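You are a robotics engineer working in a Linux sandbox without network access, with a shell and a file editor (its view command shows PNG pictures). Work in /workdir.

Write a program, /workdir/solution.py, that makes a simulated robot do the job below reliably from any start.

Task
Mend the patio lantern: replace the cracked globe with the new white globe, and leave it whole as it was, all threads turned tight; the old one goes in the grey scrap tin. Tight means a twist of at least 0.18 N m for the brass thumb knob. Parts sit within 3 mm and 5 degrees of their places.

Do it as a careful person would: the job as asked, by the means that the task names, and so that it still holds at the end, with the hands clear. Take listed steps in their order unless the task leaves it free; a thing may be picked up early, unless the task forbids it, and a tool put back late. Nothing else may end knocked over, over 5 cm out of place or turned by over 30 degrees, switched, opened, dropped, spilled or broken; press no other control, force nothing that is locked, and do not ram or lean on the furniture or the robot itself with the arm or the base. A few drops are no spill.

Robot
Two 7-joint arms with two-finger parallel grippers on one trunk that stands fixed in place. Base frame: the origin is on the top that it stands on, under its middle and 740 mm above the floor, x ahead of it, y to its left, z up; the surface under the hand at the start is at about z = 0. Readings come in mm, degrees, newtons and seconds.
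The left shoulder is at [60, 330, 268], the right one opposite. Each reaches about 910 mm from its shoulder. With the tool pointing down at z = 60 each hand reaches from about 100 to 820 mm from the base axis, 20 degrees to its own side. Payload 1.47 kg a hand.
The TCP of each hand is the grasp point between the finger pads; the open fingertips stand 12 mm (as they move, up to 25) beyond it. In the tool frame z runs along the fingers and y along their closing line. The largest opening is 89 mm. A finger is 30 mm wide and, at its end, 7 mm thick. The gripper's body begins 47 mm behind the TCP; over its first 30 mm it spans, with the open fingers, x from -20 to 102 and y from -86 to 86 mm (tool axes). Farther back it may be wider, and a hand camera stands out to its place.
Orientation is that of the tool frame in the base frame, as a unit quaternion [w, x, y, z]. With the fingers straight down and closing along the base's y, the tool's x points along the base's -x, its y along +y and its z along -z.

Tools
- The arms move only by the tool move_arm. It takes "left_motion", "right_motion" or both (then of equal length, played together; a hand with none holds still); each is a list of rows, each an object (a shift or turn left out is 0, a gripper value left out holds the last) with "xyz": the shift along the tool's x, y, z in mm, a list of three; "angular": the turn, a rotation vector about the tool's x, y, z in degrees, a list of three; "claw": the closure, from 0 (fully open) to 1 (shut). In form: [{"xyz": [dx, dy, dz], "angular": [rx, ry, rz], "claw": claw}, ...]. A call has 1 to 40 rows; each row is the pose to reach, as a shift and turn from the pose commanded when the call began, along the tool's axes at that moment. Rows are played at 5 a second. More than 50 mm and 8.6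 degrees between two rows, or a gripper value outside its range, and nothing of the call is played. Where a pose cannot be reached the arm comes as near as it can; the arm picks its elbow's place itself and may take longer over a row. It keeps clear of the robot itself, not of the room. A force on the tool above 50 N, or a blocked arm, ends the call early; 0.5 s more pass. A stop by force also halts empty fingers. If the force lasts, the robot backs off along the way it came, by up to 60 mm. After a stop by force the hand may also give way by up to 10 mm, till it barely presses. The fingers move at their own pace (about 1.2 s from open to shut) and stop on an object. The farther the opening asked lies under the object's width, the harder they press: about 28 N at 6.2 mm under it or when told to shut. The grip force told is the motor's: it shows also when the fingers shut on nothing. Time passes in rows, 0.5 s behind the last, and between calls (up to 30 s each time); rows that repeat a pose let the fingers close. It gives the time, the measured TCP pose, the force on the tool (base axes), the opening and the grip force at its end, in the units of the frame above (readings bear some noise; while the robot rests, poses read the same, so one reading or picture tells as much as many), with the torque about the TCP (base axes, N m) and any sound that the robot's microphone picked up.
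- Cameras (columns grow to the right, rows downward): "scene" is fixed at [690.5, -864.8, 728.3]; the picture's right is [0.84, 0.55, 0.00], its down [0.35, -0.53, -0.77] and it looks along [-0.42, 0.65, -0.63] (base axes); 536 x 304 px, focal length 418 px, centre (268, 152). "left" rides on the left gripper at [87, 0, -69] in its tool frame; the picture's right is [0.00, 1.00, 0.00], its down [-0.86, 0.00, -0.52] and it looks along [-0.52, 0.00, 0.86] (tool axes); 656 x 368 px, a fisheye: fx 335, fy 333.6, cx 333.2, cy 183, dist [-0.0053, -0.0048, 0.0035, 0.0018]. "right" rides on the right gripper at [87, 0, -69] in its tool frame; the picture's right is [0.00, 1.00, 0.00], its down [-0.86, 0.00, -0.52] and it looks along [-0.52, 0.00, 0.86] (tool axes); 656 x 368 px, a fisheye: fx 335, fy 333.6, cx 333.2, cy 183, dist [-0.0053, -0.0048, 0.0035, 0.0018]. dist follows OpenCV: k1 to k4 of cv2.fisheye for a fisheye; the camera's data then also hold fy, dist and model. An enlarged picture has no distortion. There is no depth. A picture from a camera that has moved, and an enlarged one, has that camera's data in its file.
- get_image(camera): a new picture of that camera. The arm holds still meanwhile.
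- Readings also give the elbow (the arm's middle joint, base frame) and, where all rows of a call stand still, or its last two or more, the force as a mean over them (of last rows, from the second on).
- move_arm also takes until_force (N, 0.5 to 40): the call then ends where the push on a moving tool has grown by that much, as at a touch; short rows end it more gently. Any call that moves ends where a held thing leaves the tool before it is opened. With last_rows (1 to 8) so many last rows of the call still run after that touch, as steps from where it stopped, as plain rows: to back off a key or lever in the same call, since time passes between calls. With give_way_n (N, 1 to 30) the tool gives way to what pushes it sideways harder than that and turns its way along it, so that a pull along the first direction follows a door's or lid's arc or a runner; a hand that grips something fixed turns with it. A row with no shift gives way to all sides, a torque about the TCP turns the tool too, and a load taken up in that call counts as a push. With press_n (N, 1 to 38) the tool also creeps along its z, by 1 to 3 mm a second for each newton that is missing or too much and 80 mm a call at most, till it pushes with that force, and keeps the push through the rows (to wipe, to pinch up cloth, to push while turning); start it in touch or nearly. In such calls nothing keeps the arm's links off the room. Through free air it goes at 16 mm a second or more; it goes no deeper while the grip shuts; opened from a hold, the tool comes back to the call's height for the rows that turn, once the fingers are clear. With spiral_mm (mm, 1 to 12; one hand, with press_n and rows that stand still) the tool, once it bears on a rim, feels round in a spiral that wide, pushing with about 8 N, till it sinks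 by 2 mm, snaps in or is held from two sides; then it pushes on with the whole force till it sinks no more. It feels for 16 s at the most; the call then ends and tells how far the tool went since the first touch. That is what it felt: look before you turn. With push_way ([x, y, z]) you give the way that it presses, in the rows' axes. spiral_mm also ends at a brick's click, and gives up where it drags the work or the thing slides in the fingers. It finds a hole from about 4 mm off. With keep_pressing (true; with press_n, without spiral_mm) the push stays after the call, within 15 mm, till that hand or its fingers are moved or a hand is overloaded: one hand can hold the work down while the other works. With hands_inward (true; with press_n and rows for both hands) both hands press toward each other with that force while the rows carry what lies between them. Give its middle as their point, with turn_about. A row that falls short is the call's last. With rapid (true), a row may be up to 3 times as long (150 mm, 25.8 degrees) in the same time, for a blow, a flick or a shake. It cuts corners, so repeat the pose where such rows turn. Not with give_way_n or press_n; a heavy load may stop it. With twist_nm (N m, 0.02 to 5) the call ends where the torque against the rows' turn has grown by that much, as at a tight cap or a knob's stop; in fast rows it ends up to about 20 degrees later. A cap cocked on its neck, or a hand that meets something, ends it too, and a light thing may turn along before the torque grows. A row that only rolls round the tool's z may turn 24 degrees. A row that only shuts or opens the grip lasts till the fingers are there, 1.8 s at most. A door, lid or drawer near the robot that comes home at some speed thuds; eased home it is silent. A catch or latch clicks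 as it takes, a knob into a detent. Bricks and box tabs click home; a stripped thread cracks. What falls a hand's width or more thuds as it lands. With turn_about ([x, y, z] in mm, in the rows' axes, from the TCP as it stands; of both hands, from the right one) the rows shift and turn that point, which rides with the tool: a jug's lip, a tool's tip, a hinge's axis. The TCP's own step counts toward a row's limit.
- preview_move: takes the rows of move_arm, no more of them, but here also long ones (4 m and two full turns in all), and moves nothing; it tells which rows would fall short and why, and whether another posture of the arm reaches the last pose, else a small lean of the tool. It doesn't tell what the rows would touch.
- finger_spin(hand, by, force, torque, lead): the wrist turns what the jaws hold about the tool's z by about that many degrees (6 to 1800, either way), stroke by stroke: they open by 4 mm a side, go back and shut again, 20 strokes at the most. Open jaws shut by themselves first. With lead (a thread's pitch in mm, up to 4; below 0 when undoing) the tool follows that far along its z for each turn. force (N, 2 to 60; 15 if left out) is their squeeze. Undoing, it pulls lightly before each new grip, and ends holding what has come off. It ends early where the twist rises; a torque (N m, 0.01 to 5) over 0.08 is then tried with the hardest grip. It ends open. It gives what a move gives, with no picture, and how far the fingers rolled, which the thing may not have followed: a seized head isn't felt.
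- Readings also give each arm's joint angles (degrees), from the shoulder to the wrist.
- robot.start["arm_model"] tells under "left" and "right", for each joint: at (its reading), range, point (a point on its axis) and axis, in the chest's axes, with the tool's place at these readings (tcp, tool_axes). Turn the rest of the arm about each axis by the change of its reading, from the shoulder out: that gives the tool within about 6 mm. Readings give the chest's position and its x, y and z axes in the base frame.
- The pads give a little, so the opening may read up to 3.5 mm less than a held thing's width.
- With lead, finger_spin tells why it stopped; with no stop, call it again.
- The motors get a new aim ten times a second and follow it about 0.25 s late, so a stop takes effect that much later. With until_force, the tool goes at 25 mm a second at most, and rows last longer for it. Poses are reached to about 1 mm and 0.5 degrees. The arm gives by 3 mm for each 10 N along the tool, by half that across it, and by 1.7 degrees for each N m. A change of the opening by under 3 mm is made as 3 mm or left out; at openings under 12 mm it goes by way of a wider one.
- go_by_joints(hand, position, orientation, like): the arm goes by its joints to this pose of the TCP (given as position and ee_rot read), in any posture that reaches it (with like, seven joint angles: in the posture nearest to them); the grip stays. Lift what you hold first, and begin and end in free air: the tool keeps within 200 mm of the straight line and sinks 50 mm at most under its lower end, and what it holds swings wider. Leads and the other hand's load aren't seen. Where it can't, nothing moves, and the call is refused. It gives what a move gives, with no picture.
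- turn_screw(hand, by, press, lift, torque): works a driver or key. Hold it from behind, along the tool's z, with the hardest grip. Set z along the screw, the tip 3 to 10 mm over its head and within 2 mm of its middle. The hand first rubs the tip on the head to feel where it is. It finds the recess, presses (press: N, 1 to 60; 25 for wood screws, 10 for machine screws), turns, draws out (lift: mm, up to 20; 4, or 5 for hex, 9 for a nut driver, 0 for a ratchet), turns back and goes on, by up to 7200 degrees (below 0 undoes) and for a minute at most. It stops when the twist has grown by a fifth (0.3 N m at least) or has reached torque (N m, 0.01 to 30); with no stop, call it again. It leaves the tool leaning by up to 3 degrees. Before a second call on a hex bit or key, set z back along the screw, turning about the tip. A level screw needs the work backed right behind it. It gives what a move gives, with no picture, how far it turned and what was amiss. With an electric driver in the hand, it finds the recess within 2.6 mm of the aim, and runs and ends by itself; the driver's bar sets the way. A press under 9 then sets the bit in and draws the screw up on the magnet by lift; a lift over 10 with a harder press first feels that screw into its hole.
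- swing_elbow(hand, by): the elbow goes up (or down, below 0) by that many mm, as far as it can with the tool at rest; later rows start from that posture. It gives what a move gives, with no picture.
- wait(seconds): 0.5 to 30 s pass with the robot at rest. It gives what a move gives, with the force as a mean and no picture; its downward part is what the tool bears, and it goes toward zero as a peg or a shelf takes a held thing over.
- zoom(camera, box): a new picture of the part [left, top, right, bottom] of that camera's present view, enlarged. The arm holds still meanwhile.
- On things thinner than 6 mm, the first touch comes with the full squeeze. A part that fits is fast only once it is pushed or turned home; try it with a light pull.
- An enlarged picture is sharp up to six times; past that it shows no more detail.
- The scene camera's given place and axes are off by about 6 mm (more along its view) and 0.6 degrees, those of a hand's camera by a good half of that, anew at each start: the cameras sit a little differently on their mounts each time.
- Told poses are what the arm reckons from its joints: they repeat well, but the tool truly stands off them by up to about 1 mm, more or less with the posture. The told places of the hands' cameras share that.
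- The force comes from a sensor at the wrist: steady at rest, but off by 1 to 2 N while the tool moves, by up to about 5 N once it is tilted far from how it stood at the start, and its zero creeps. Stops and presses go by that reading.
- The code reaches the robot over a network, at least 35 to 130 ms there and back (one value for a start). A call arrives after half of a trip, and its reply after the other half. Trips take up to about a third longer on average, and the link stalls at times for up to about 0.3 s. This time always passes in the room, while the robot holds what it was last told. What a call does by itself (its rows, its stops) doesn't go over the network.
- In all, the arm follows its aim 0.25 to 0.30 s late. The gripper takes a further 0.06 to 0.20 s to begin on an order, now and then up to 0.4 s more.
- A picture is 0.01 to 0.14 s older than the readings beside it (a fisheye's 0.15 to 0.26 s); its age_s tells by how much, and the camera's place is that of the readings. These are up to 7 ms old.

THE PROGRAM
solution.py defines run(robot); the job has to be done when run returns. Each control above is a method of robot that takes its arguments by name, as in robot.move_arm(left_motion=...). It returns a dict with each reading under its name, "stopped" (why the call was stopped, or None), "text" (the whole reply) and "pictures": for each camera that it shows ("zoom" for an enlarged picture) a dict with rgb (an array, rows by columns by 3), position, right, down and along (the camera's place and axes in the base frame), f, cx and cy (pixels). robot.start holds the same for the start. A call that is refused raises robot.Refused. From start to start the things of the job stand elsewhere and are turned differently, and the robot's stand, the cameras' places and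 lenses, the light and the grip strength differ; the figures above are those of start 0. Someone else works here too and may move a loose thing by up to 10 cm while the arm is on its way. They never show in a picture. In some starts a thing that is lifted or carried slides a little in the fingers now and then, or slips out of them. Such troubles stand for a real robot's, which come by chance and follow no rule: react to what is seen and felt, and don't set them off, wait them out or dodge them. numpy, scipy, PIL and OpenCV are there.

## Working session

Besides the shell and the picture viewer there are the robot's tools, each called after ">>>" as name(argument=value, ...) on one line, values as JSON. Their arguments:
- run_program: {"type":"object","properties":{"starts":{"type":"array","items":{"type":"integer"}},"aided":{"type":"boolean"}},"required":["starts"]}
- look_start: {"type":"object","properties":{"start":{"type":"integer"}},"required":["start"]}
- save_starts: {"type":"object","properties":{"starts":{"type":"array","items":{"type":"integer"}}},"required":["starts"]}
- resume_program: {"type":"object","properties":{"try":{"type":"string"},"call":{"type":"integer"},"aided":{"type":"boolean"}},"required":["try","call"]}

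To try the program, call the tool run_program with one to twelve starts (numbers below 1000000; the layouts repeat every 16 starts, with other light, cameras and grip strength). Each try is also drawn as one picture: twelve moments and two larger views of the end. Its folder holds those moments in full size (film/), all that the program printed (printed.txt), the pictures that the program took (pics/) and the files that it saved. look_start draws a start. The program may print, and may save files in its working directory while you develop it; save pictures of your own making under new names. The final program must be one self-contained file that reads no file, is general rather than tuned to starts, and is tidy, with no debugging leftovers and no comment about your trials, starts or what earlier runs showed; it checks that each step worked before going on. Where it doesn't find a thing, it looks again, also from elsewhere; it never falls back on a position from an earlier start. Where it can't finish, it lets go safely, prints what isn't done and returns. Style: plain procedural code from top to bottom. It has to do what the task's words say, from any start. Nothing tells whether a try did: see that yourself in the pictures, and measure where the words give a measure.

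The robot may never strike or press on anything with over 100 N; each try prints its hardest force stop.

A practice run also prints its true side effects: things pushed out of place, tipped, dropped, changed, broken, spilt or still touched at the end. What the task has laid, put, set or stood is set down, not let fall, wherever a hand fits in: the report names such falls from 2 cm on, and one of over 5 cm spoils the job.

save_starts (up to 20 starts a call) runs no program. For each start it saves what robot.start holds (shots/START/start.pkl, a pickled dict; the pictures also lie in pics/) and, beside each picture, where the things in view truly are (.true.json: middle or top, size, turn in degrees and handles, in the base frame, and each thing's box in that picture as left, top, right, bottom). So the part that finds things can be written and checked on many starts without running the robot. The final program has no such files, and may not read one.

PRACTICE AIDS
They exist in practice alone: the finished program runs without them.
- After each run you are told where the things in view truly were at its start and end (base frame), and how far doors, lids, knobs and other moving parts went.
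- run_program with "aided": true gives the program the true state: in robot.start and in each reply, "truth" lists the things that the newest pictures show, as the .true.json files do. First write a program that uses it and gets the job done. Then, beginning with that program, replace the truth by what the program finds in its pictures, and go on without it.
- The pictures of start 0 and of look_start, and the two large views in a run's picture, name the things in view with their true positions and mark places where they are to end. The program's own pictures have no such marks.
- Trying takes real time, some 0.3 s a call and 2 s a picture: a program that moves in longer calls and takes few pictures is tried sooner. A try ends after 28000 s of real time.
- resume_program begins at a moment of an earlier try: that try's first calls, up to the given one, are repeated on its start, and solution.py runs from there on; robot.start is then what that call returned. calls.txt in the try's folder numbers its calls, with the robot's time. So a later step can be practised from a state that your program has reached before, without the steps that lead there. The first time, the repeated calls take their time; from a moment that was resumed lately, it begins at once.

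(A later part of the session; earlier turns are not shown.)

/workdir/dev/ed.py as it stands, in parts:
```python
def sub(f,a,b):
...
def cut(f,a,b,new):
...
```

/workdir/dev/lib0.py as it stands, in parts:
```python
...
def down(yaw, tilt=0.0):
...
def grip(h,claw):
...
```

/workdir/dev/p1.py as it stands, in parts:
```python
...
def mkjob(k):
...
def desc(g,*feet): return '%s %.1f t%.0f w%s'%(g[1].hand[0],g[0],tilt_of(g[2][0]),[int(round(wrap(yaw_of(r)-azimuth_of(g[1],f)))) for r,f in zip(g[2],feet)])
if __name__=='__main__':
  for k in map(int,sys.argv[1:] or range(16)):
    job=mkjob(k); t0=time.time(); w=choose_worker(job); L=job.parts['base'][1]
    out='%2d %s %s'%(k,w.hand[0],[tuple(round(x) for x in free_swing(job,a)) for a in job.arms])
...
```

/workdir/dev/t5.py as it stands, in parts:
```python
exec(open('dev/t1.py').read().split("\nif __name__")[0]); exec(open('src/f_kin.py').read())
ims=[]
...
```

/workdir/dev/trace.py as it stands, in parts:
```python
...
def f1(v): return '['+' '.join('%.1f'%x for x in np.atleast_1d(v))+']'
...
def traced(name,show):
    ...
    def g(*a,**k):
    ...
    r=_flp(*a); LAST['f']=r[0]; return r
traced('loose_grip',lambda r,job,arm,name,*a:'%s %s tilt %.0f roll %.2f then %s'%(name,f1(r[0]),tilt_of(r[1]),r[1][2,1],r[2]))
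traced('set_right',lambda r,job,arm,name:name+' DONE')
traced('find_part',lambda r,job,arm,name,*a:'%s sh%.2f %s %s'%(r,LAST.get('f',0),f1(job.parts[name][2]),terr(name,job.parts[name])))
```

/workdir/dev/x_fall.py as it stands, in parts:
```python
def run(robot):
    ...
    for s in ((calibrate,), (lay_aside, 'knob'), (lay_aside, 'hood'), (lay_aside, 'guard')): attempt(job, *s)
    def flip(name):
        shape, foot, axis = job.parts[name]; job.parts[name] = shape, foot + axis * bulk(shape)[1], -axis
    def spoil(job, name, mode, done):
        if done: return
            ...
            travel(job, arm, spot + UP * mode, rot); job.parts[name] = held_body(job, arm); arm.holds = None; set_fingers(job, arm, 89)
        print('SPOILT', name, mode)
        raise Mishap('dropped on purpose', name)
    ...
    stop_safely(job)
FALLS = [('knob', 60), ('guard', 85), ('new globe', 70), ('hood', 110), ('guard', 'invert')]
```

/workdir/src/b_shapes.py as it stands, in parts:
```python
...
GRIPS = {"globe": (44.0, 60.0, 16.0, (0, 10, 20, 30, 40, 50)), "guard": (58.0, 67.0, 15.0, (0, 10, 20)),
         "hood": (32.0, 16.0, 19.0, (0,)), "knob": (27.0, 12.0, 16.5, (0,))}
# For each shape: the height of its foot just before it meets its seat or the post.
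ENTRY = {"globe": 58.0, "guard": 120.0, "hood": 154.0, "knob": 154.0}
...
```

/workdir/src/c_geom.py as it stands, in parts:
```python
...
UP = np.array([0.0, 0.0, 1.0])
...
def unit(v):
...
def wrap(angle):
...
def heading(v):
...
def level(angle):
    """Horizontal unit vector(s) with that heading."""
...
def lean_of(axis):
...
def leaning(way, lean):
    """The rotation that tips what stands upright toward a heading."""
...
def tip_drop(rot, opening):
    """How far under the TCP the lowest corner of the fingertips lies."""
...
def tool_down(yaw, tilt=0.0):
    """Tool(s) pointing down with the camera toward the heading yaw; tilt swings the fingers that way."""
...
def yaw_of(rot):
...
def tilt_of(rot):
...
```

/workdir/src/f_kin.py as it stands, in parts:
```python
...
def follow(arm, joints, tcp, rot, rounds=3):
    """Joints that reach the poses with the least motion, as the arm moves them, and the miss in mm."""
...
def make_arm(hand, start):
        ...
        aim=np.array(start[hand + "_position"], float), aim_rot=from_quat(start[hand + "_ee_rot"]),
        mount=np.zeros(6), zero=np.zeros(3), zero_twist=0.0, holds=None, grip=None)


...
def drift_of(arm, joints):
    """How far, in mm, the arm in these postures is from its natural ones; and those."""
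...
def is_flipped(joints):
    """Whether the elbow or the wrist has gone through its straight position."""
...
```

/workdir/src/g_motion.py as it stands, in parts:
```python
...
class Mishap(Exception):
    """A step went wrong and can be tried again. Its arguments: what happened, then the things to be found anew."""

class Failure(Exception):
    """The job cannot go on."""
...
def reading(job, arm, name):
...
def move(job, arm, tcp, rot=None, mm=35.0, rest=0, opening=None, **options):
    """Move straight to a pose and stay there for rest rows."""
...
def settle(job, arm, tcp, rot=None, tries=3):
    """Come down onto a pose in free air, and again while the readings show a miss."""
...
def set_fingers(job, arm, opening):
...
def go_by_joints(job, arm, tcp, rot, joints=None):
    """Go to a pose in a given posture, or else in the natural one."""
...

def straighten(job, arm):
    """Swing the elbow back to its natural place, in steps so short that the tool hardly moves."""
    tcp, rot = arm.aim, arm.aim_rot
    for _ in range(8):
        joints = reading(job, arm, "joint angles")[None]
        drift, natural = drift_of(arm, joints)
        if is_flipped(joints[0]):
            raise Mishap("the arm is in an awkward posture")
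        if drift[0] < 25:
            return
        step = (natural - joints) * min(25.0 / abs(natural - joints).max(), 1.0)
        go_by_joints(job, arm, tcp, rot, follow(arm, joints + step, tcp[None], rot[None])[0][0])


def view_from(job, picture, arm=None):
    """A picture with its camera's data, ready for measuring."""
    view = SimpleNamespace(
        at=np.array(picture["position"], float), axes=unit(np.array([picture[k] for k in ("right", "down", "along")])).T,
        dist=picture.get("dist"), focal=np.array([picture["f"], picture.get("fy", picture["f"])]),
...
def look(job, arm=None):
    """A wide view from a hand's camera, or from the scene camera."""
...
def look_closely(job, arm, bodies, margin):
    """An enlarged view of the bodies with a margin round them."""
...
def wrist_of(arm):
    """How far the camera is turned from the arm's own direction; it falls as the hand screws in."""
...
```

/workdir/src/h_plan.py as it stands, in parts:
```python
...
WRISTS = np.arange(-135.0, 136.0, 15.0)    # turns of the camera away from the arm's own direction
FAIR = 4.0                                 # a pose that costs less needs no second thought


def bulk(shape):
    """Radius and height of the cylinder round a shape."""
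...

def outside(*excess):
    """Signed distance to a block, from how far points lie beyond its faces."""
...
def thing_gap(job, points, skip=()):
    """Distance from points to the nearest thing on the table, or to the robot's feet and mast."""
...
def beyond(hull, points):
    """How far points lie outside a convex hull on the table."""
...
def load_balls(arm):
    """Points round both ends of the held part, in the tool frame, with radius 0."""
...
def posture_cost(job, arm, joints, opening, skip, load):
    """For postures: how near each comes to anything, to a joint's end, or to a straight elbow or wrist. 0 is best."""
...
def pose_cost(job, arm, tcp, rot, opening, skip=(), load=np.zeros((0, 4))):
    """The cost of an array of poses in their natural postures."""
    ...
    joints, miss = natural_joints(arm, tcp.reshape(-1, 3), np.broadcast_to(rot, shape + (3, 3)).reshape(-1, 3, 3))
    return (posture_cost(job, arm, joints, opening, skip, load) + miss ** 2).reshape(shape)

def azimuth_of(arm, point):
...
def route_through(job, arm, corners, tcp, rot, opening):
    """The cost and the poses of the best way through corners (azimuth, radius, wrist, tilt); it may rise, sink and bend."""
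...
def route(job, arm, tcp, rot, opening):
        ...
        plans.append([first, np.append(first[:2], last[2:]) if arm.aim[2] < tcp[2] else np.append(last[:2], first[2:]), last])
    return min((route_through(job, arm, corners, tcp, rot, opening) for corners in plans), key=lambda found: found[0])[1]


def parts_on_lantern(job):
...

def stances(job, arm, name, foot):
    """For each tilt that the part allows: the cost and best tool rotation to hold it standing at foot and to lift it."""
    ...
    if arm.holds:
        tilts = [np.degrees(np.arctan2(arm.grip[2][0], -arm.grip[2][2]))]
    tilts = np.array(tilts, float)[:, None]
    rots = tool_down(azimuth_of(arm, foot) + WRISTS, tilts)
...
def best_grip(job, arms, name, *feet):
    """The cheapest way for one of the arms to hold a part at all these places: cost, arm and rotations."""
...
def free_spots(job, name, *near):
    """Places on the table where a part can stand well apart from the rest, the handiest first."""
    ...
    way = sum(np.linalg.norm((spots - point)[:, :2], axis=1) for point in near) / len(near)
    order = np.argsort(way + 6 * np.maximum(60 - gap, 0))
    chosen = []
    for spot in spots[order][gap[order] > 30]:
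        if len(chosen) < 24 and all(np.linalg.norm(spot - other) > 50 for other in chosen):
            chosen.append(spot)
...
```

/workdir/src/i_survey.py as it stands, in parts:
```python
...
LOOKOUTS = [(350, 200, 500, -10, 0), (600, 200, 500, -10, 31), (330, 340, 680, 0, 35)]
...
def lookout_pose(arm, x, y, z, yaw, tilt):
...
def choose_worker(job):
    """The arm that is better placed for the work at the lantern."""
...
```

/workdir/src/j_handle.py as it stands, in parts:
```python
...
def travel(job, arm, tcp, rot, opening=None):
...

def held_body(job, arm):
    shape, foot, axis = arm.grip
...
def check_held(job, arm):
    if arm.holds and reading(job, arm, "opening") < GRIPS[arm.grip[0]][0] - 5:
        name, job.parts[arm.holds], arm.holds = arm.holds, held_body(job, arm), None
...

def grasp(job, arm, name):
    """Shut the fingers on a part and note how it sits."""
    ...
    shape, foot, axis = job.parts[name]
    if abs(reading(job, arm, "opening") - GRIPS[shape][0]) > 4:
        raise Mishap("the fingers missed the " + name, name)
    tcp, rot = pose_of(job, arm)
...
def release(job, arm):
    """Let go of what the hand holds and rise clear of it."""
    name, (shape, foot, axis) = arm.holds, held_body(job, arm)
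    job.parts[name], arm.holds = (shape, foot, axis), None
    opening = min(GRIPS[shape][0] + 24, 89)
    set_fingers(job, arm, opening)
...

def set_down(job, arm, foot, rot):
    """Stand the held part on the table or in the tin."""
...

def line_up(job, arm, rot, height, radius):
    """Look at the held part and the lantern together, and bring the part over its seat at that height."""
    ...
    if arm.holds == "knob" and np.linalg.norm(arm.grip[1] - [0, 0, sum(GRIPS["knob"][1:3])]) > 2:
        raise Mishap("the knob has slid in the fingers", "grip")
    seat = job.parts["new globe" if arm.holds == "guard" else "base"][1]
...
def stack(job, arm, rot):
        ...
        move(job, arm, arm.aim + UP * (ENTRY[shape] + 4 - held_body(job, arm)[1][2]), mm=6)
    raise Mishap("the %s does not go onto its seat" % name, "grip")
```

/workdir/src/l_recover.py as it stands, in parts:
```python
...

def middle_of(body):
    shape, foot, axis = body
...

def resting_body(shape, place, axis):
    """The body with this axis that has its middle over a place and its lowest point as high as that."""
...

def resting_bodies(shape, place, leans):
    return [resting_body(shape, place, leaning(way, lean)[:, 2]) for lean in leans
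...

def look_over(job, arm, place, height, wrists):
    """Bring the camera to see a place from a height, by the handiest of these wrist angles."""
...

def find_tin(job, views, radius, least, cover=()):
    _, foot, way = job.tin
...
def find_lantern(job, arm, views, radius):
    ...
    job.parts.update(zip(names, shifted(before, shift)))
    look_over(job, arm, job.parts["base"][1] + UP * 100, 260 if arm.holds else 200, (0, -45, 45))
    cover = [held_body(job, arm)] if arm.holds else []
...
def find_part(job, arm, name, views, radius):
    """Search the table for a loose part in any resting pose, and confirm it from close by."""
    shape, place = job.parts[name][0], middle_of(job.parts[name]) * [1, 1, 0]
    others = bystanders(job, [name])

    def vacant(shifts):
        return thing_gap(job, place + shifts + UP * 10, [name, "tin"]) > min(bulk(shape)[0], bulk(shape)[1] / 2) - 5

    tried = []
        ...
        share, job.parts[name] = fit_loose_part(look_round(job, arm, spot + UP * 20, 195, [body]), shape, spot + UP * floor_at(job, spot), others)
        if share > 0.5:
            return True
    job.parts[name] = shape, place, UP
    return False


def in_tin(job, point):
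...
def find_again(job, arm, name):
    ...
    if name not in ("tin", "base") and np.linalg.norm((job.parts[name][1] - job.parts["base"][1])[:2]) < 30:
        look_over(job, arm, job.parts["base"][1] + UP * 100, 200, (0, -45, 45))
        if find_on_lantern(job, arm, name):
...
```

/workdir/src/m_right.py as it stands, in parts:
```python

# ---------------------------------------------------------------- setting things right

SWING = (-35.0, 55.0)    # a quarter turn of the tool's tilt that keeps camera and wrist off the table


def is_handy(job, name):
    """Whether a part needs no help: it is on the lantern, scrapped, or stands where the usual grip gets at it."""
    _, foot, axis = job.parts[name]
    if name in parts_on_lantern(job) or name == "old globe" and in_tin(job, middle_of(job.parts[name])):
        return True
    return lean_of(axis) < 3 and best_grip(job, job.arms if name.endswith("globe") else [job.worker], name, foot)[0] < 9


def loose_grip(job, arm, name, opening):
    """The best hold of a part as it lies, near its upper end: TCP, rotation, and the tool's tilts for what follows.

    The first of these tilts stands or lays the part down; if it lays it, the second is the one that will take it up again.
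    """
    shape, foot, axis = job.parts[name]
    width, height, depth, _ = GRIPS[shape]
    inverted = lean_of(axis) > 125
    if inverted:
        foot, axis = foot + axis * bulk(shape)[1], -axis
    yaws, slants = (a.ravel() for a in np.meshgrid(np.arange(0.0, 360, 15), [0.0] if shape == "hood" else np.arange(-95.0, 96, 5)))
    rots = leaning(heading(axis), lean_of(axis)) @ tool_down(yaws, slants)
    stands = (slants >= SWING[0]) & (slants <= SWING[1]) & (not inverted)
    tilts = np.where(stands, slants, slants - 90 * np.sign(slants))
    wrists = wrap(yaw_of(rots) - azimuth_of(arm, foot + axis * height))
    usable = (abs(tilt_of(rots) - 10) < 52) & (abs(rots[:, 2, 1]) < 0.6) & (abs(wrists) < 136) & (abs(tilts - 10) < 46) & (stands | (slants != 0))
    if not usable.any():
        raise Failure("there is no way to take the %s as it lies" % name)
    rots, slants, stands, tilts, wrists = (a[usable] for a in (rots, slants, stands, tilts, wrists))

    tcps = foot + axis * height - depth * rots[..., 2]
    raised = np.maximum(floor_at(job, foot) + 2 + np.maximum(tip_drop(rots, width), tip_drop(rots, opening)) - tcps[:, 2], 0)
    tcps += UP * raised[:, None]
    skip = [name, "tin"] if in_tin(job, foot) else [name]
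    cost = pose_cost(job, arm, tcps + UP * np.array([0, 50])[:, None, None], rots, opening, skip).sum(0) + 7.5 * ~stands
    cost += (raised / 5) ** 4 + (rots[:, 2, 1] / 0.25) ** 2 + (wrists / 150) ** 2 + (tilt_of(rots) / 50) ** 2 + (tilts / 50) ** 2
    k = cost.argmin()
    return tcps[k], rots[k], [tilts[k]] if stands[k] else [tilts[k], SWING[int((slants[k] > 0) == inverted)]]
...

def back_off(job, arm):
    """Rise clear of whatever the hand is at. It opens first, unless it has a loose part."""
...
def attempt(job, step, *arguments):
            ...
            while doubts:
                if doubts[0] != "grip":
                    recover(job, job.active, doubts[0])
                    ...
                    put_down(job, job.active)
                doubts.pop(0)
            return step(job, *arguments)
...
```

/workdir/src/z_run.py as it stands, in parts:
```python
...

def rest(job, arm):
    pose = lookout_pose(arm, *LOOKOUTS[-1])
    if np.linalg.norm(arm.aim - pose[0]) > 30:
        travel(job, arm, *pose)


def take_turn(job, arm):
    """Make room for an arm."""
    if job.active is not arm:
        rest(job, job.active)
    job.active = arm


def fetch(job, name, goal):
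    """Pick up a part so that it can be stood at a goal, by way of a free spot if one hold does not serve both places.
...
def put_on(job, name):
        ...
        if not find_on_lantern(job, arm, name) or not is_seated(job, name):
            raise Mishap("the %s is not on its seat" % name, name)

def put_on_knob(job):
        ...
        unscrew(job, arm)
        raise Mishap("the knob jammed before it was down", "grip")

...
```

```bash
cd /workdir; cat > /tmp/e5.py <<'E'
exec(open('/workdir/dev/ed.py').read())
# planning
sub('src/h_plan.py','''    return (posture_cost(job, arm, joints, opening, skip, load) + miss ** 2).reshape(shape)''',
'''    swung = np.maximum(abs(joints[:, 2]) - 30, 0) / 15
    return (posture_cost(job, arm, joints, opening, skip, load) + miss ** 2 + swung ** 2).reshape(shape)''')
sub('src/h_plan.py','''FAIR = 4.0                                 # a pose that costs less needs no second thought
''','''FAIR = 4.0                                 # a pose that costs less needs no second thought
BLOCKED = 18.0                             # and one that costs more is not tried
''')
sub('src/h_plan.py','''    return min((route_through(job, arm, corners, tcp, rot, opening) for corners in plans), key=lambda found: found[0])[1]
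''','''    _, poses = min((route_through(job, arm, corners, tcp, rot, opening) for corners in plans), key=lambda found: found[0])
    cost = pose_cost(job, arm, *map(np.array, zip((arm.aim, arm.aim_rot), *poses)), opening, [arm.holds], load_balls(arm))
    if cost.max() > max(BLOCKED, cost[0] + FAIR):
        raise Mishap("there is no clear way for the arm")
    return poses
''')
sub('src/h_plan.py','''        tilts = [np.degrees(np.arctan2(arm.grip[2][0], -arm.grip[2][2]))]
''','''        tilts = [slant_of(arm)]
''')
sub('src/h_plan.py','''def stances(''','''def slant_of(arm):
    """The tool's tilt at which the held part is upright."""
    return np.degrees(np.arctan2(arm.grip[2][0], -arm.grip[2][2]))


def stances(''')
sub('src/h_plan.py','''    order = np.argsort(way + 6 * np.maximum(60 - gap, 0))
    chosen = []
    for spot in spots[order][gap[order] > 30]:
        if len(chosen) < 24 and''','''    reach = np.linalg.norm((spots - job.worker.points[1])[:, :2], axis=1)
    order = np.argsort(way + 6 * np.maximum(60 - gap, 0) + 20 * np.maximum(abs(reach - 450) - 175, 0))
    chosen = []
    for spot in spots[order][gap[order] > 30]:
        if len(chosen) < 20 and''')
# motion
cut('src/g_motion.py','def straighten','def view_from(','''def straighten(job, arm):
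    """Swing the elbow toward its natural place as far as it will go, in steps so short that the tool hardly moves."""
    tcp, rot, before = arm.aim, arm.aim_rot, np.inf
    while True:
        joints = reading(job, arm, "joint angles")[None]
        if is_flipped(joints[0]):
            raise Mishap("the arm is in an awkward posture")
        (drift,), natural = drift_of(arm, joints)
        if not 25 < drift < before - 3:
            return
        step, before = (natural - joints) * min(25.0 / abs(natural - joints).max(), 1.0), drift
        try:
            go_by_joints(job, arm, tcp, rot, follow(arm, joints + step, tcp[None], rot[None])[0][0])
        except Mishap:
            return


''')
sub('src/f_kin.py','holds=None, grip=None)','holds=None, grip=None, width=0.0)')
# handling
sub('src/j_handle.py','''< GRIPS[arm.grip[0]][0] - 5:''','''< arm.width - 5:''')
sub('src/j_handle.py','''def held_body(''','''def rest(job, arm):
    pose = lookout_pose(arm, *LOOKOUTS[-1])
    if np.linalg.norm(arm.aim - pose[0]) > 30:
        travel(job, arm, *pose)


def take_turn(job, arm):
    """Make room for an arm."""
    if job.active is not arm:
        rest(job, job.active)
    job.active = arm


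def held_body(''')
cut('src/z_run.py','def rest(','def fetch(','')
sub('src/j_handle.py','''def grasp(job, arm, name):''','''def grasp(job, arm, name, width=None):''')
sub('src/j_handle.py','''    if abs(reading(job, arm, "opening") - GRIPS[shape][0]) > 4:
''','''    arm.width = width or GRIPS[shape][0]
    if abs(reading(job, arm, "opening") - arm.width) > 4:
''')
sub('src/j_handle.py','''    name, (shape, foot, axis) = arm.holds, held_body(job, arm)
    job.parts[name], arm.holds = (shape, foot, axis), None
    opening = min(GRIPS[shape][0] + 24, 89)''','''    name, opening = arm.holds, min(arm.width + 24, 89)
    job.parts[name], arm.holds = held_body(job, arm), None''')
cut('src/j_handle.py','def set_down(','def line_up','''def placing_pose(arm, spot, rot):
    """The pose, near rot, in which the held part or a fingertip just touches down at a spot; upright if it nearly is."""
    shape, grip_foot, grip_axis = arm.grip
    if lean_of(rot @ grip_axis) < 30:
        rot = carrying_pose(arm, spot, rot)[1]
    tcp = resting_body(shape, spot, rot @ grip_axis)[1] - rot @ grip_foot
    return np.append(tcp[:2], max(tcp[2], spot[2] + tip_drop(rot, arm.width))), rot


def set_down(job, arm, spot, rot):
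    """Set the held part down on the table or in the tin. Tells whether it stands upright."""
    name = arm.holds
    tcp, rot = placing_pose(arm, spot, rot)
    if np.linalg.norm(tcp + UP * 35 - arm.aim) > 25:
        travel(job, arm, tcp + UP * 35, rot)
    measure_grip(job, arm, look_closely(job, arm, [held_body(job, arm)], 10))
    tcp, rot = placing_pose(arm, spot, rot)
    settle(job, arm, tcp + UP * 25, rot, tries=1)
    height = (tcp + rot @ arm.grip[1])[2]
    if lower(job, arm, height) > height + 6:
        raise Mishap("the %s met something on its way down" % name)
    release(job, arm)
    shape, foot, axis = job.parts[name]
    if lean_of(axis) < 30:
        job.parts[name] = shape, np.append(foot[:2], spot[2]), UP
        locate(job, arm, name, 8)
    return lean_of(axis) < 30


def resting_tilt(shape, slant):
    """The tool's tilt that stands a part held at this slant or else lays it down. The hood is let topple onto its foot."""
    stands = abs(slant - np.mean(SWING)) < 55
    return np.where(stands, slant, slant - np.sign(slant) * (70 if shape == "hood" else 90)), stands


def put_down(job, arm):
    """Set the held part on the handiest free spot, with room to take it up again. Tells whether it stands upright."""
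    tilt, stands = resting_tilt(arm.grip[0], slant_of(arm))
    tilts = [tilt] if stands or arm.holds == "hood" else [tilt, SWING[int(slant_of(arm) < 0)]]
    spots = np.array(free_spots(job, arm.holds, arm.aim, job.parts["base"][1]))
    yaws = azimuth_of(arm, spots)[:, None] + WRISTS
    rots = tool_down(yaws, np.array(tilts)[:, None, None, None])
    ahead, _, height = placing_pose(arm, np.zeros(3), tool_down(0.0, tilt))[0]
    tcps = spots[:, None] + level(yaws) * ahead + UP * (height + np.array([0, 50])[:, None, None, None])
    cost = pose_cost(job, arm, np.broadcast_to(tcps, (len(tilts), *tcps.shape)), rots, min(arm.width + 30, 89), [arm.holds]).sum((0, 1))
    cost += (WRISTS / 150) ** 2 + abs(WRISTS - wrist_of(arm)) / 150 + np.linalg.norm((spots - arm.aim)[:, None, :2], axis=-1) / 120
    spot, wrist = np.unravel_index(cost.argmin(), cost.shape)
    return set_down(job, arm, spots[spot], rots[0, 0, spot, wrist])


''')
sub('src/j_handle.py','fingers", "grip")','fingers", "knob")')
sub('src/j_handle.py','its seat" % name, "grip")','its seat" % name, name)')
sub('src/z_run.py','down", "grip")','down", "knob")')
sub('src/b_shapes.py','# For each shape: the height of its foot just','''BRIM_GRIP = (88.0, 20.0, 6.0)    # the same for a hood that lies upside down
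SWING = (-35.0, 55.0)            # a quarter turn of the tool's tilt that keeps camera and wrist off the table
# For each shape: the height of its foot just''')
s=open('/workdir/src/l_recover.py').read(); i=s.index('def middle_of'); j=s.index('def resting_bodies'); block=s[i:j]
open('/workdir/src/l_recover.py','w').write(s[:i]+s[j:])
sub('src/h_plan.py','def outside(',block+'def outside(')
cut('src/l_recover.py','def look_over','def find_tin','''def look_over(job, arm, place, height, wrist=0.0):
    """Bring the camera to see a place from a height, as nearly at that wrist angle as is handy."""
    tilts = np.array([tilt_of(arm.aim_rot)] if arm.holds else np.arange(-40.0, 61.0, 10.0))[:, None]
    rots = tool_down(azimuth_of(arm, place) + WRISTS, tilts)
    tcps = place - rots[..., 2] * (height - place[2]) / -rots[..., 2:, 2]
    cost = pose_cost(job, arm, tcps, rots, 89.0, [arm.holds], load_balls(arm)) + (tilts / 40) ** 2 + ((WRISTS - wrist) / 45) ** 2
    best = np.unravel_index(cost.argmin(), cost.shape)
    travel(job, arm, tcps[best], rots[best], None if arm.holds else 89.0)


def look_round(job, arm, place, height, bodies=None):
    """Views of a place from three sides: wide ones, or enlarged ones of some bodies."""
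    views = []
    for wrist in (-80, 0, 80) if wrist_of(arm) < 0 else (80, 0, -80):
        look_over(job, arm, place, height, wrist)
        views.append(look_closely(job, arm, bodies, 25) if bodies else look(job, arm))
    return views


''')
sub('src/l_recover.py','260 if arm.holds else 200, (0, -45, 45))','260 if arm.holds else 195)')
sub('src/l_recover.py','UP * 100, 200, (0, -45, 45))','UP * 100, 195)')
sub('src/l_recover.py','''        return thing_gap(job, place + shifts + UP * 10, [name, "tin"]) > min(bulk(shape)[0], bulk(shape)[1] / 2) - 5
''','''        gap = thing_gap(job, place + shifts + UP * 10, [name, "tin"])
        return (gap > min(bulk(shape)[0], bulk(shape)[1] / 2) - 5) & (beyond(job.room, place + shifts) < 0)
''')
sub('src/l_recover.py','''    shape, place = job.parts[name][0], middle_of(job.parts[name]) * [1, 1, 0]
''','''    (shape, _, last_axis), place = job.parts[name], middle_of(job.parts[name]) * [1, 1, 0]
''')
sub('src/l_recover.py','''        if share > 0.5:
            return True
''','''        if share > 0.5:
            # A globe's ends look alike: its top is where it was last, or the way that it has toppled.
            if shape == "globe" and job.parts[name][2] @ (40 * last_axis + spot - place + 40 * UP) < 0:
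                job.parts[name] = reversed_body(job.parts[name])
            return True
''')
sub('src/h_plan.py','def resting_body(','''def reversed_body(body):
    shape, foot, axis = body
    return shape, foot + axis * bulk(shape)[1], -axis


def resting_body(''')
s=open('/workdir/src/m_right.py').read()
open('/workdir/src/m_right.py','w').write('''
# ---------------------------------------------------------------- setting things right


def is_handy(job, name):
    """Whether a part needs no help: it is on the lantern, scrapped, or stands where the usual grip gets at it."""
    _, foot, axis = job.parts[name]
    if name in parts_on_lantern(job) or name == "old globe" and in_tin(job, middle_of(job.parts[name])):
        return True
    return lean_of(axis) < 3 and best_grip(job, job.arms if name.endswith("globe") else [job.worker], name, foot)[0] < 9


def loose_grip(job, arm, name):
    """The best hold of a part as it lies, near its upper end: cost, arm, TCP, rotation and width."""
    shape, foot, axis = job.parts[name]
    inverted = lean_of(axis) > 125
    width, height, depth = BRIM_GRIP if inverted and shape == "hood" else GRIPS[shape][:3]
    pinch, opening = foot + axis * (bulk(shape)[1] - height if inverted else height), min(width + 20, 89)
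    slants = [145.0 * inverted] if shape == "hood" else [145.0, -125.0] if inverted else np.arange(-95.0, 96.0, 5.0)
    yaws, slants = (angles.ravel() for angles in np.meshgrid(np.arange(0.0, 360.0, 15.0), slants))
    rots = leaning(heading(axis), lean_of(axis)) @ tool_down(yaws, slants)
    tcps = pinch - depth * rots[..., 2]
    raised = np.maximum(floor_at(job, foot) + 2 + np.maximum(tip_drop(rots, width), tip_drop(rots, opening)) - tcps[:, 2], 0)
    tcps += UP * raised[:, None]

    tilts, stands = resting_tilt(shape, slants)
    wrists = wrap(yaw_of(rots) - azimuth_of(arm, pinch))
    cost = pose_cost(job, arm, tcps + UP * np.array([0, 50])[:, None, None], rots, opening, [name, "tin"] if in_tin(job, foot) else [name]).sum(0)
    cost += (raised / 5) ** 4 + (rots[:, 2, 1] / 0.25) ** 2 + (wrists / 150) ** 2 + (tilt_of(rots) / 50) ** 2 + (tilts / 50) ** 2
    cost += 7.5 * ~stands + 4 * (arm is not job.worker)
    cost[(abs(tilt_of(rots) - 10) > 55) | (abs(wrists) > 136) | stands & (abs(tilts - np.mean(SWING)) > 46)] = np.inf
    k = cost.argmin()
    return cost[k], arm, tcps[k], rots[k], width


def take_loose(job, name):
    """Pick up a part that has fallen or is hemmed in."""
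    cost, arm, tcp, rot, width = min((loose_grip(job, arm, name) for arm in job.arms), key=lambda grip: grip[0])
    if cost > 3 * BLOCKED:
        raise Failure("there is no way to take the %s as it lies" % name)
    take_turn(job, arm)
    opening, away = min(width + 20, 89), unit(UP - rot[:, 1] * rot[2, 1])
    entry = tcp + level(yaw_of(rot)) * (38 if width == BRIM_GRIP[0] else 0)    # the brim fits the fingers only from the side
    travel(job, arm, entry + away * (height_over(job, name, rot, opening) - tcp[2]) / away[2], rot, opening)
    if not (move(job, arm, entry + away * 4, mm=4, until_force=4) and move(job, arm, tcp + away * 2, mm=2, until_force=4)):
        raise Mishap("the fingers met something beside the " + name, name)
    settle(job, arm, tcp, rot, tries=2)
    grasp(job, arm, name, width)
    move(job, arm, arm.aim + away * 35, mm=5, until_force=8)
    check_held(job, arm)


def recover(job, name):
    """Find a thing again. A part that has fallen or sits badly in the hand is stood up, a quarter turn at a time."""
    for _ in range(6):
        if job.active.holds != name:
            if not job.active.holds:
                take_turn(job, job.worker)
            find_again(job, job.active, name)
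            if name in ("tin", "base") or is_handy(job, name):
                return
            take_loose(job, name)
        if put_down(job, job.active):
            return
    raise Failure("could not stand the %s up again" % name)


'''+s[s.index('def back_off'):])
cut('src/m_right.py','''                if doubts[0] != "grip":''','''                doubts.pop(0)''','''                recover(job, doubts[0])
''')
sub('src/g_motion.py','then the things to be found anew.','then the things that are in doubt.')
# dev
cut('dev/trace.py',"traced('loose_grip'","traced('find_part'","""traced('loose_grip',lambda r,job,arm,name,*a:'%s %s cost %.1f %s tilt %.0f roll %.2f'%(name,arm.hand,r[0],f1(r[2]),tilt_of(r[3]),r[3][2,1]))
traced('take_loose',lambda *a:None)
traced('put_down',lambda r,job,arm:'%s tilt %.0f w%.0f'%(r,tilt_of(arm.aim_rot),wrist_of(arm)))
""")
sub('dev/p1.py',"w=choose_worker(job)","w=job.worker=choose_worker(job)")
cut('dev/x_fall.py','    def flip(name)',"        print('SPOILT'",'''    def flip(name): job.parts[name] = reversed_body(job.parts[name])
    def spoil(job, name, mode, done):
        if done: return
        done.append(1); take_turn(job, arm)
        if mode == 'invert':
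            flip(name); take_loose(job, name); put_down(job, job.active); take_turn(job, arm); flip(name); find_again(job, arm, name); flip(name)
            for _ in range(2):
                take_loose(job, name)
                try:
                    if put_down(job, job.active): break
                except Mishap: break
        else:
            pick(job, arm, name, best_grip(job, [arm], name, job.parts[name][1])[2][0])
            tilt = {'knob': rng.uniform(55, 70), 'hood': 100}.get(name, rng.uniform(40, 60))
            spots = np.array(free_spots(job, name, arm.aim)); rots = tool_down(azimuth_of(arm, spots)[:, None] + WRISTS, tilt)
            c = pose_cost(job, arm, spots[:, None] + UP * mode + 0 * rots[..., 2], rots, 89, [name]) + (WRISTS / 150) ** 2; i, j = np.unravel_index(c.argmin(), c.shape)
            travel(job, arm, spots[i] + UP * mode, rots[i, j])
            if name == 'hood': lower(job, arm, 44)
            job.parts[name] = held_body(job, arm); arm.holds = None; set_fingers(job, arm, 89)
''')
sub('dev/x_fall.py',"FALLS = [('knob', 60), ('guard', 85), ('new globe', 70), ('hood', 110), ('guard', 'invert')]","FALLS = [('hood', 100), ('knob', 60), ('guard', 85), ('new globe', 70)]")
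E
python3 /tmp/e5.py && dev/build.sh dev/trace.py dev/x_fall.py dev/wrap.py; cat > dev/p2.py <<'E'
exec(open('/workdir/dev/p1.py').read().split("if __name__")[0])
rng=np.random.default_rng(0); OUT=[]
def set_down(job,arm,spot,rot):
    tcp,rot=placing_pose(arm,spot,rot); sh,gf,ga=arm.grip; n=arm.holds; job.parts[n]=(sh,tcp+rot@gf,rot@ga); arm.holds=None
    OUT.append('>%.0f/%.0f(%.0f)'%(tilt_of(rot),wrap(yaw_of(rot)-azimuth_of(arm,spot)),pose_cost(job,arm,tcp[None],rot,arm.width+24,[n])[0])); return lean_of(rot@ga)<30
for k in map(int,sys.argv[1:] or range(16)):
    job=mkjob(k); w=job.worker=choose_worker(job); L=job.parts['base'][1]; OUT[:]=['%2d'%k]; home={a.hand:(a.aim,a.aim_rot) for a in job.arms}
    def hold(a,n,tcp,rot,width): a.aim,a.aim_rot=tcp,rot; sh,foot,axis=job.parts[n]; a.holds,a.grip,a.width=n,(sh,(foot-tcp)@rot,axis@rot),width
    for n in ('knob','hood','guard'):
        rot=best_grip(job,[w],n,job.parts[n][1])[2][0]; hold(w,n,grip_pose(n,job.parts[n][1],rot),rot,GRIPS[n][0]); put_down(job,w); OUT[-1]='d%.0f'%np.linalg.norm(job.parts[n][1]-L)
    for n,lean in (('knob',87),('guard',90),('knob',180),('new globe',90),('hood',180)):
        keep=job.parts[n]; sh=keep[0]
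        job.parts[n]=resting_body(sh,keep[1]+rng.normal(0,20,3)*[1,1,0],leaning(rng.uniform(0,360),lean)[:,2]); OUT.append('|'+n[:2])
        for it in range(4):
            for a in job.arms: a.aim,a.aim_rot=home[a.hand]
            c,a,tcp,rot,width=min((loose_grip(job,a,n) for a in job.arms),key=lambda g:g[0]); hold(a,n,tcp,rot,width); OUT.append(' %s%.0f(%.0f)'%('' if a is w else '*',tilt_of(rot),c))
            if put_down(job,a) or n=='hood': break
        job.parts[n]=keep
    print(''.join(OUT))
E
python3 dev/p2.py
```

```text
1860 solution.py
 0d161d279d112|kn 3(9)>0/-15(0) -35(3)>55/75(1)|gu -5(10)>-5/75(0) 55(2)>-35/75(0)|kn 55(14)>-35/105(1) 55(4)>-35/105(1)|ne -10(10)>-10/15(0) -35(2)>55/60(0)|ho -35(12)>75/-75(4)
 1d169d155d262|kn -3(8)>0/75(0) -35(3)>55/-75(0)|gu -35(2)>55/-60(0)|kn -35(12)>55/-60(0) -35(3)>55/-75(0)|ne *25(13)>25/-60(0) -35(4)>55/75(0)|ho -35(13)>75/75(0)
 2d174d159d135|kn -8(12)>-5/-75(0) 55(7)>-35/-75(1)|gu -35(4)>55/-90(0)|kn -35(12)>55/-90(0) 55(2)>-35/60(1)|ne -35(2)>55/75(0)|ho -35(13)>75/75(0)
 3d122d145d125|kn 2(16)>5/-60(0) 55(3)>-35/-60(1)|gu 5(8)>5/30(0) -35(2)>55/60(0)|kn 55(26)>-35/-75(1) 55(2)>-35/-75(1)|ne *-5(13)>-5/-60(0) -35(2)>55/75(0)|ho -35(12)>75/75(0)
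 4d139d152d134|kn -32(3)>55/-75(0)|gu -0(8)>0/-60(0) 55(2)>-35/-45(0)|kn -35(11)>55/75(0) 55(2)>-35/-90(1)|ne 0(8)>0/-60(0) -35(2)>55/60(0)|ho -35(13)>75/75(0)
 5d174d276d267|kn -3(8)>0/-60(0) 55(4)>-35/-45(1)|gu -5(9)>-5/90(0) 55(2)>-35/75(0)|kn -35(12)>55/-60(0) -35(3)>55/-60(0)|ne 5(9)>5/45(0) -35(3)>55/-90(0)|ho -35(13)>75/-75(0)
 6d138d200d177|kn -8(9)>-5/-75(0) -35(3)>55/90(0)|gu 55(2)>-35/75(0)|kn -35(12)>55/-90(0) 55(3)>-35/75(1)|ne -5(8)>-5/30(0) -35(2)>55/60(0)|ho -35(13)>75/-75(0)
 7d121d150d143|kn -32(2)>55/75(0)|gu -35(2)>55/60(0)|kn -35(11)>55/-90(0) -35(3)>55/-90(0)|ne -35(2)>55/60(0)|ho -35(13)>75/-90(0)
 8d125d182d158|kn -37(13)>50/60(0)|gu -35(2)>55/75(0)|kn 55(14)>-35/-75(1) -35(3)>55/90(0)|ne -35(2)>55/-60(0)|ho -35(13)>75/75(0)
 9d147d151d120|kn -32(3)>55/75(0)|gu -35(7)>55/-45(0)|kn -35(12)>55/75(0) 55(2)>-35/-105(1)|ne 5(11)>5/-75(0) -35(2)>55/-60(0)|ho -35(13)>75/-75(0)
10d133d152d182|kn 3(9)>0/-60(0) -35(3)>55/-60(0)|gu 5(8)>5/30(0) -35(2)>55/-60(0)|kn -35(12)>55/-75(0) -35(3)>55/-60(0)|ne 5(9)>5/-75(0) -35(2)>55/-60(0)|ho -35(13)>75/-90(0)
11d125d131d152|kn -8(15)>-5/60(0) 55(3)>-35/60(1)|gu *-35(11)>55/-120(0)|kn -35(12)>55/-90(0) 55(2)>-35/75(1)|ne -35(3)>55/60(0)|ho -35(14)>75/90(0)
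12d123d158d198|kn -2(8)>-5/-75(0) -35(3)>55/-75(0)|gu 5(8)>5/0(0) -35(2)>55/-60(0)|kn -35(13)>55/-60(0) -35(3)>55/-60(0)|ne -5(35)>-5/75(0) 55(2)>-35/75(0)|ho -35(12)>75/120(0)
13d121d137d110|kn -8(11)>-5/-90(0) -35(3)>55/105(0)|gu -35(4)>55/90(0)|kn -35(14)>55/-75(0) -35(3)>55/-60(0)|ne -35(4)>55/60(0)|ho -35(12)>75/90(0)
14d127d151d173|kn 52(5)>-35/75(1)|gu *-35(6)>55/75(0)|kn -35(12)>55/75(0) -35(3)>55/75(0)|ne 0(8)>0/15(0) -35(2)>55/60(0)|ho -35(13)>75/75(0)
15d188d245d229|kn 8(12)>5/-15(0) -35(3)>55/60(0)|gu 55(2)>-35/60(0)|kn -35(12)>55/-60(0) 55(2)>-35/75(1)|ne -5(15)>-5/60(0) 55(2)>-35/15(0)|ho -35(13)>75/-75(0)
```

```bash
cd /workdir && ls && wc -l src/*.py && cat src/a_head.py src/b_shapes.py src/c_geom.py
```

```text
bak
dev
pics
runs
shots
solution.py
src
start0
   13 src/a_head.py
   33 src/b_shapes.py
   76 src/c_geom.py
  225 src/d_fit.py
   87 src/e_survey.py
   82 src/f_kin.py
  177 src/g_motion.py
  227 src/h_plan.py
   66 src/i_survey.py
  291 src/j_handle.py
  113 src/k_knob.py
  148 src/l_recover.py
   96 src/m_right.py
  101 src/z_run.py
 1735 total
"""Mend the patio lantern: unscrew the knob, lay hood and guard aside, put the cracked
globe in the scrap tin, stack the white globe, guard and hood again and tighten the knob.

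Lengths are in mm, angles in degrees, forces in N, all in the robot's base frame.
"""
from types import SimpleNamespace

import cv2
import numpy as np
from scipy.ndimage import minimum_filter
from scipy.spatial import ConvexHull
from scipy.spatial.transform import Rotation

# ---------------------------------------------------------------- the things

# Half sections (radius, height over the part's foot) of the turned parts, as closed outlines.
SECTIONS = {
    "base": [[(0, 0), (46, 0), (48, 2.5), (48, 28.4), (35.8, 43.8), (18.4, 44), (18.4, 47), (15, 51), (8, 51),
              (8, 120.2), (7.3, 121.2), (4, 121.2), (4, 146.7), (3, 148), (0, 148)]],
    "globe": [[(19.3, 0), (22, 0), (22, 70), (19.3, 70)]],
    "guard": [[(23.1, 0), (28, 0), (28, 4.2), (23.1, 4.2)],
              [(25, 58.6), (29, 58.6), (29, 75), (18.4, 75), (18.4, 72), (25, 72)]],
    "hood": [[(4.6, 0), (44, 0), (44, 1.5), (16, 7.9), (16, 19.8), (15, 21), (4.6, 21)]],
    "knob": [[(0, 9), (4.3, 9), (4.3, 0), (13.4, 0), (13.5, 12.1), (13.4, 15.7), (7, 18.2), (0, 19)]],
}
SMOOTH = {"knob": [(7, 18.2)]}    # corners of a section that show no edge
CLEAR_EDGE = 0.1                  # change of log brightness per pixel at a clear edge
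TIN = (70.0, 55.0, 30.0)          # half length, half width and height
TIN_FLOOR = 4.0
POST_TOP = 148.0

# For each part: its shape and the height of its foot on the lantern.
PARTS = {"base": ("base", 0.0), "old globe": ("globe", 44.0), "new globe": ("globe", 44.0),
         "guard": ("guard", 44.0), "hood": ("hood", 121.0), "knob": ("knob", 141.6)}
# For each shape: the width and height of the grip, how far beyond the TCP it lies, and the tool's usable tilts.
GRIPS = {"globe": (44.0, 60.0, 16.0, (0, 10, 20, 30, 40, 50)), "guard": (58.0, 67.0, 15.0, (0, 10, 20)),
         "hood": (32.0, 16.0, 19.0, (0,)), "knob": (27.0, 12.0, 16.5, (0,))}
BRIM_GRIP = (88.0, 20.0, 6.0)    # the same for a hood that lies upside down
SWING = (-35.0, 55.0)            # a quarter turn of the tool's tilt that keeps camera and wrist off the table
# For each shape: the height of its foot just before it meets its seat or the post.
ENTRY = {"globe": 58.0, "guard": 120.0, "hood": 154.0, "knob": 154.0}
# For each shape: the leans at which it can rest on the table, and those worth trying when it is propped on something.
RESTS = {"globe": (0, 90), "guard": (0, 90, 180), "hood": (0, 180), "knob": (0, 87, 180)}
PROPS = {"globe": (25, 60), "guard": (25, 60), "hood": (15, 35, 60, 150), "knob": (25,)}
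PITCH = 1.25
THREAD = 6.0    # mm that the knob rises before it comes off

# ---------------------------------------------------------------- geometry

UP = np.array([0.0, 0.0, 1.0])


def turn(vector):
    """Rotation matrix of a rotation vector in degrees."""
    return Rotation.from_rotvec(np.asarray(vector, float), degrees=True).as_matrix()


def from_quat(q):
    return Rotation.from_quat([q[1], q[2], q[3], q[0]]).as_matrix()


def to_quat(rot):
    x, y, z, w = Rotation.from_matrix(rot).as_quat()
    return [float(w), float(x), float(y), float(z)]


def unit(v):
    return v / (np.linalg.norm(v, axis=-1, keepdims=True) + 1e-12)


def wrap(angle):
    return (angle + 180.0) % 360.0 - 180.0


def heading(v):
    return np.degrees(np.arctan2(v[..., 1], v[..., 0]))


def level(angle):
    """Horizontal unit vector(s) with that heading."""
    a = np.radians(angle)
    return np.stack([np.cos(a), np.sin(a), 0.0 * a], -1)


def frame_of(axis):
    """A rotation matrix whose z column is the given axis."""
    x = unit(np.cross([0.0, 1.0, 0.0] if abs(axis[1]) < 0.8 else [1.0, 0.0, 0.0], axis))
    return np.column_stack([x, np.cross(axis, x), axis])


def lean_of(axis):
    return np.degrees(np.arccos(np.clip(axis[2], -1.0, 1.0)))


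def leaning(way, lean):
    """The rotation that tips what stands upright toward a heading."""
    return turn([0, 0, way]) @ turn([0, lean, 0])


def tip_reach(opening):
    """How far the fingertips stand beyond the TCP."""
    return float(np.interp(opening, [0, 13, 27, 45, 58, 71, 89], [24.1, 24.9, 24.8, 23.3, 21.4, 18.2, 12]))


def tip_drop(rot, opening):
    """How far under the TCP the lowest corner of the fingertips lies."""
    return 15 * abs(rot[..., 2, 0]) + (opening / 2 + 7) * abs(rot[..., 2, 1]) - tip_reach(opening) * rot[..., 2, 2]


def tool_down(yaw, tilt=0.0):
    """Tool(s) pointing down with the camera toward the heading yaw; tilt swings the fingers that way."""
    yaw, tilt = np.broadcast_arrays(yaw, tilt)
    out, cos, sin = level(yaw), np.cos(np.radians(tilt))[..., None], np.sin(np.radians(tilt))[..., None]
    return np.stack([out * cos + UP * sin, np.cross(-UP, out), out * sin - UP * cos], -1)


def yaw_of(rot):
    return heading(np.cross(UP, rot[..., 1]))


def tilt_of(rot):
    return np.degrees(np.arctan2(rot[..., 2, 0], -rot[..., 2, 2]))
```

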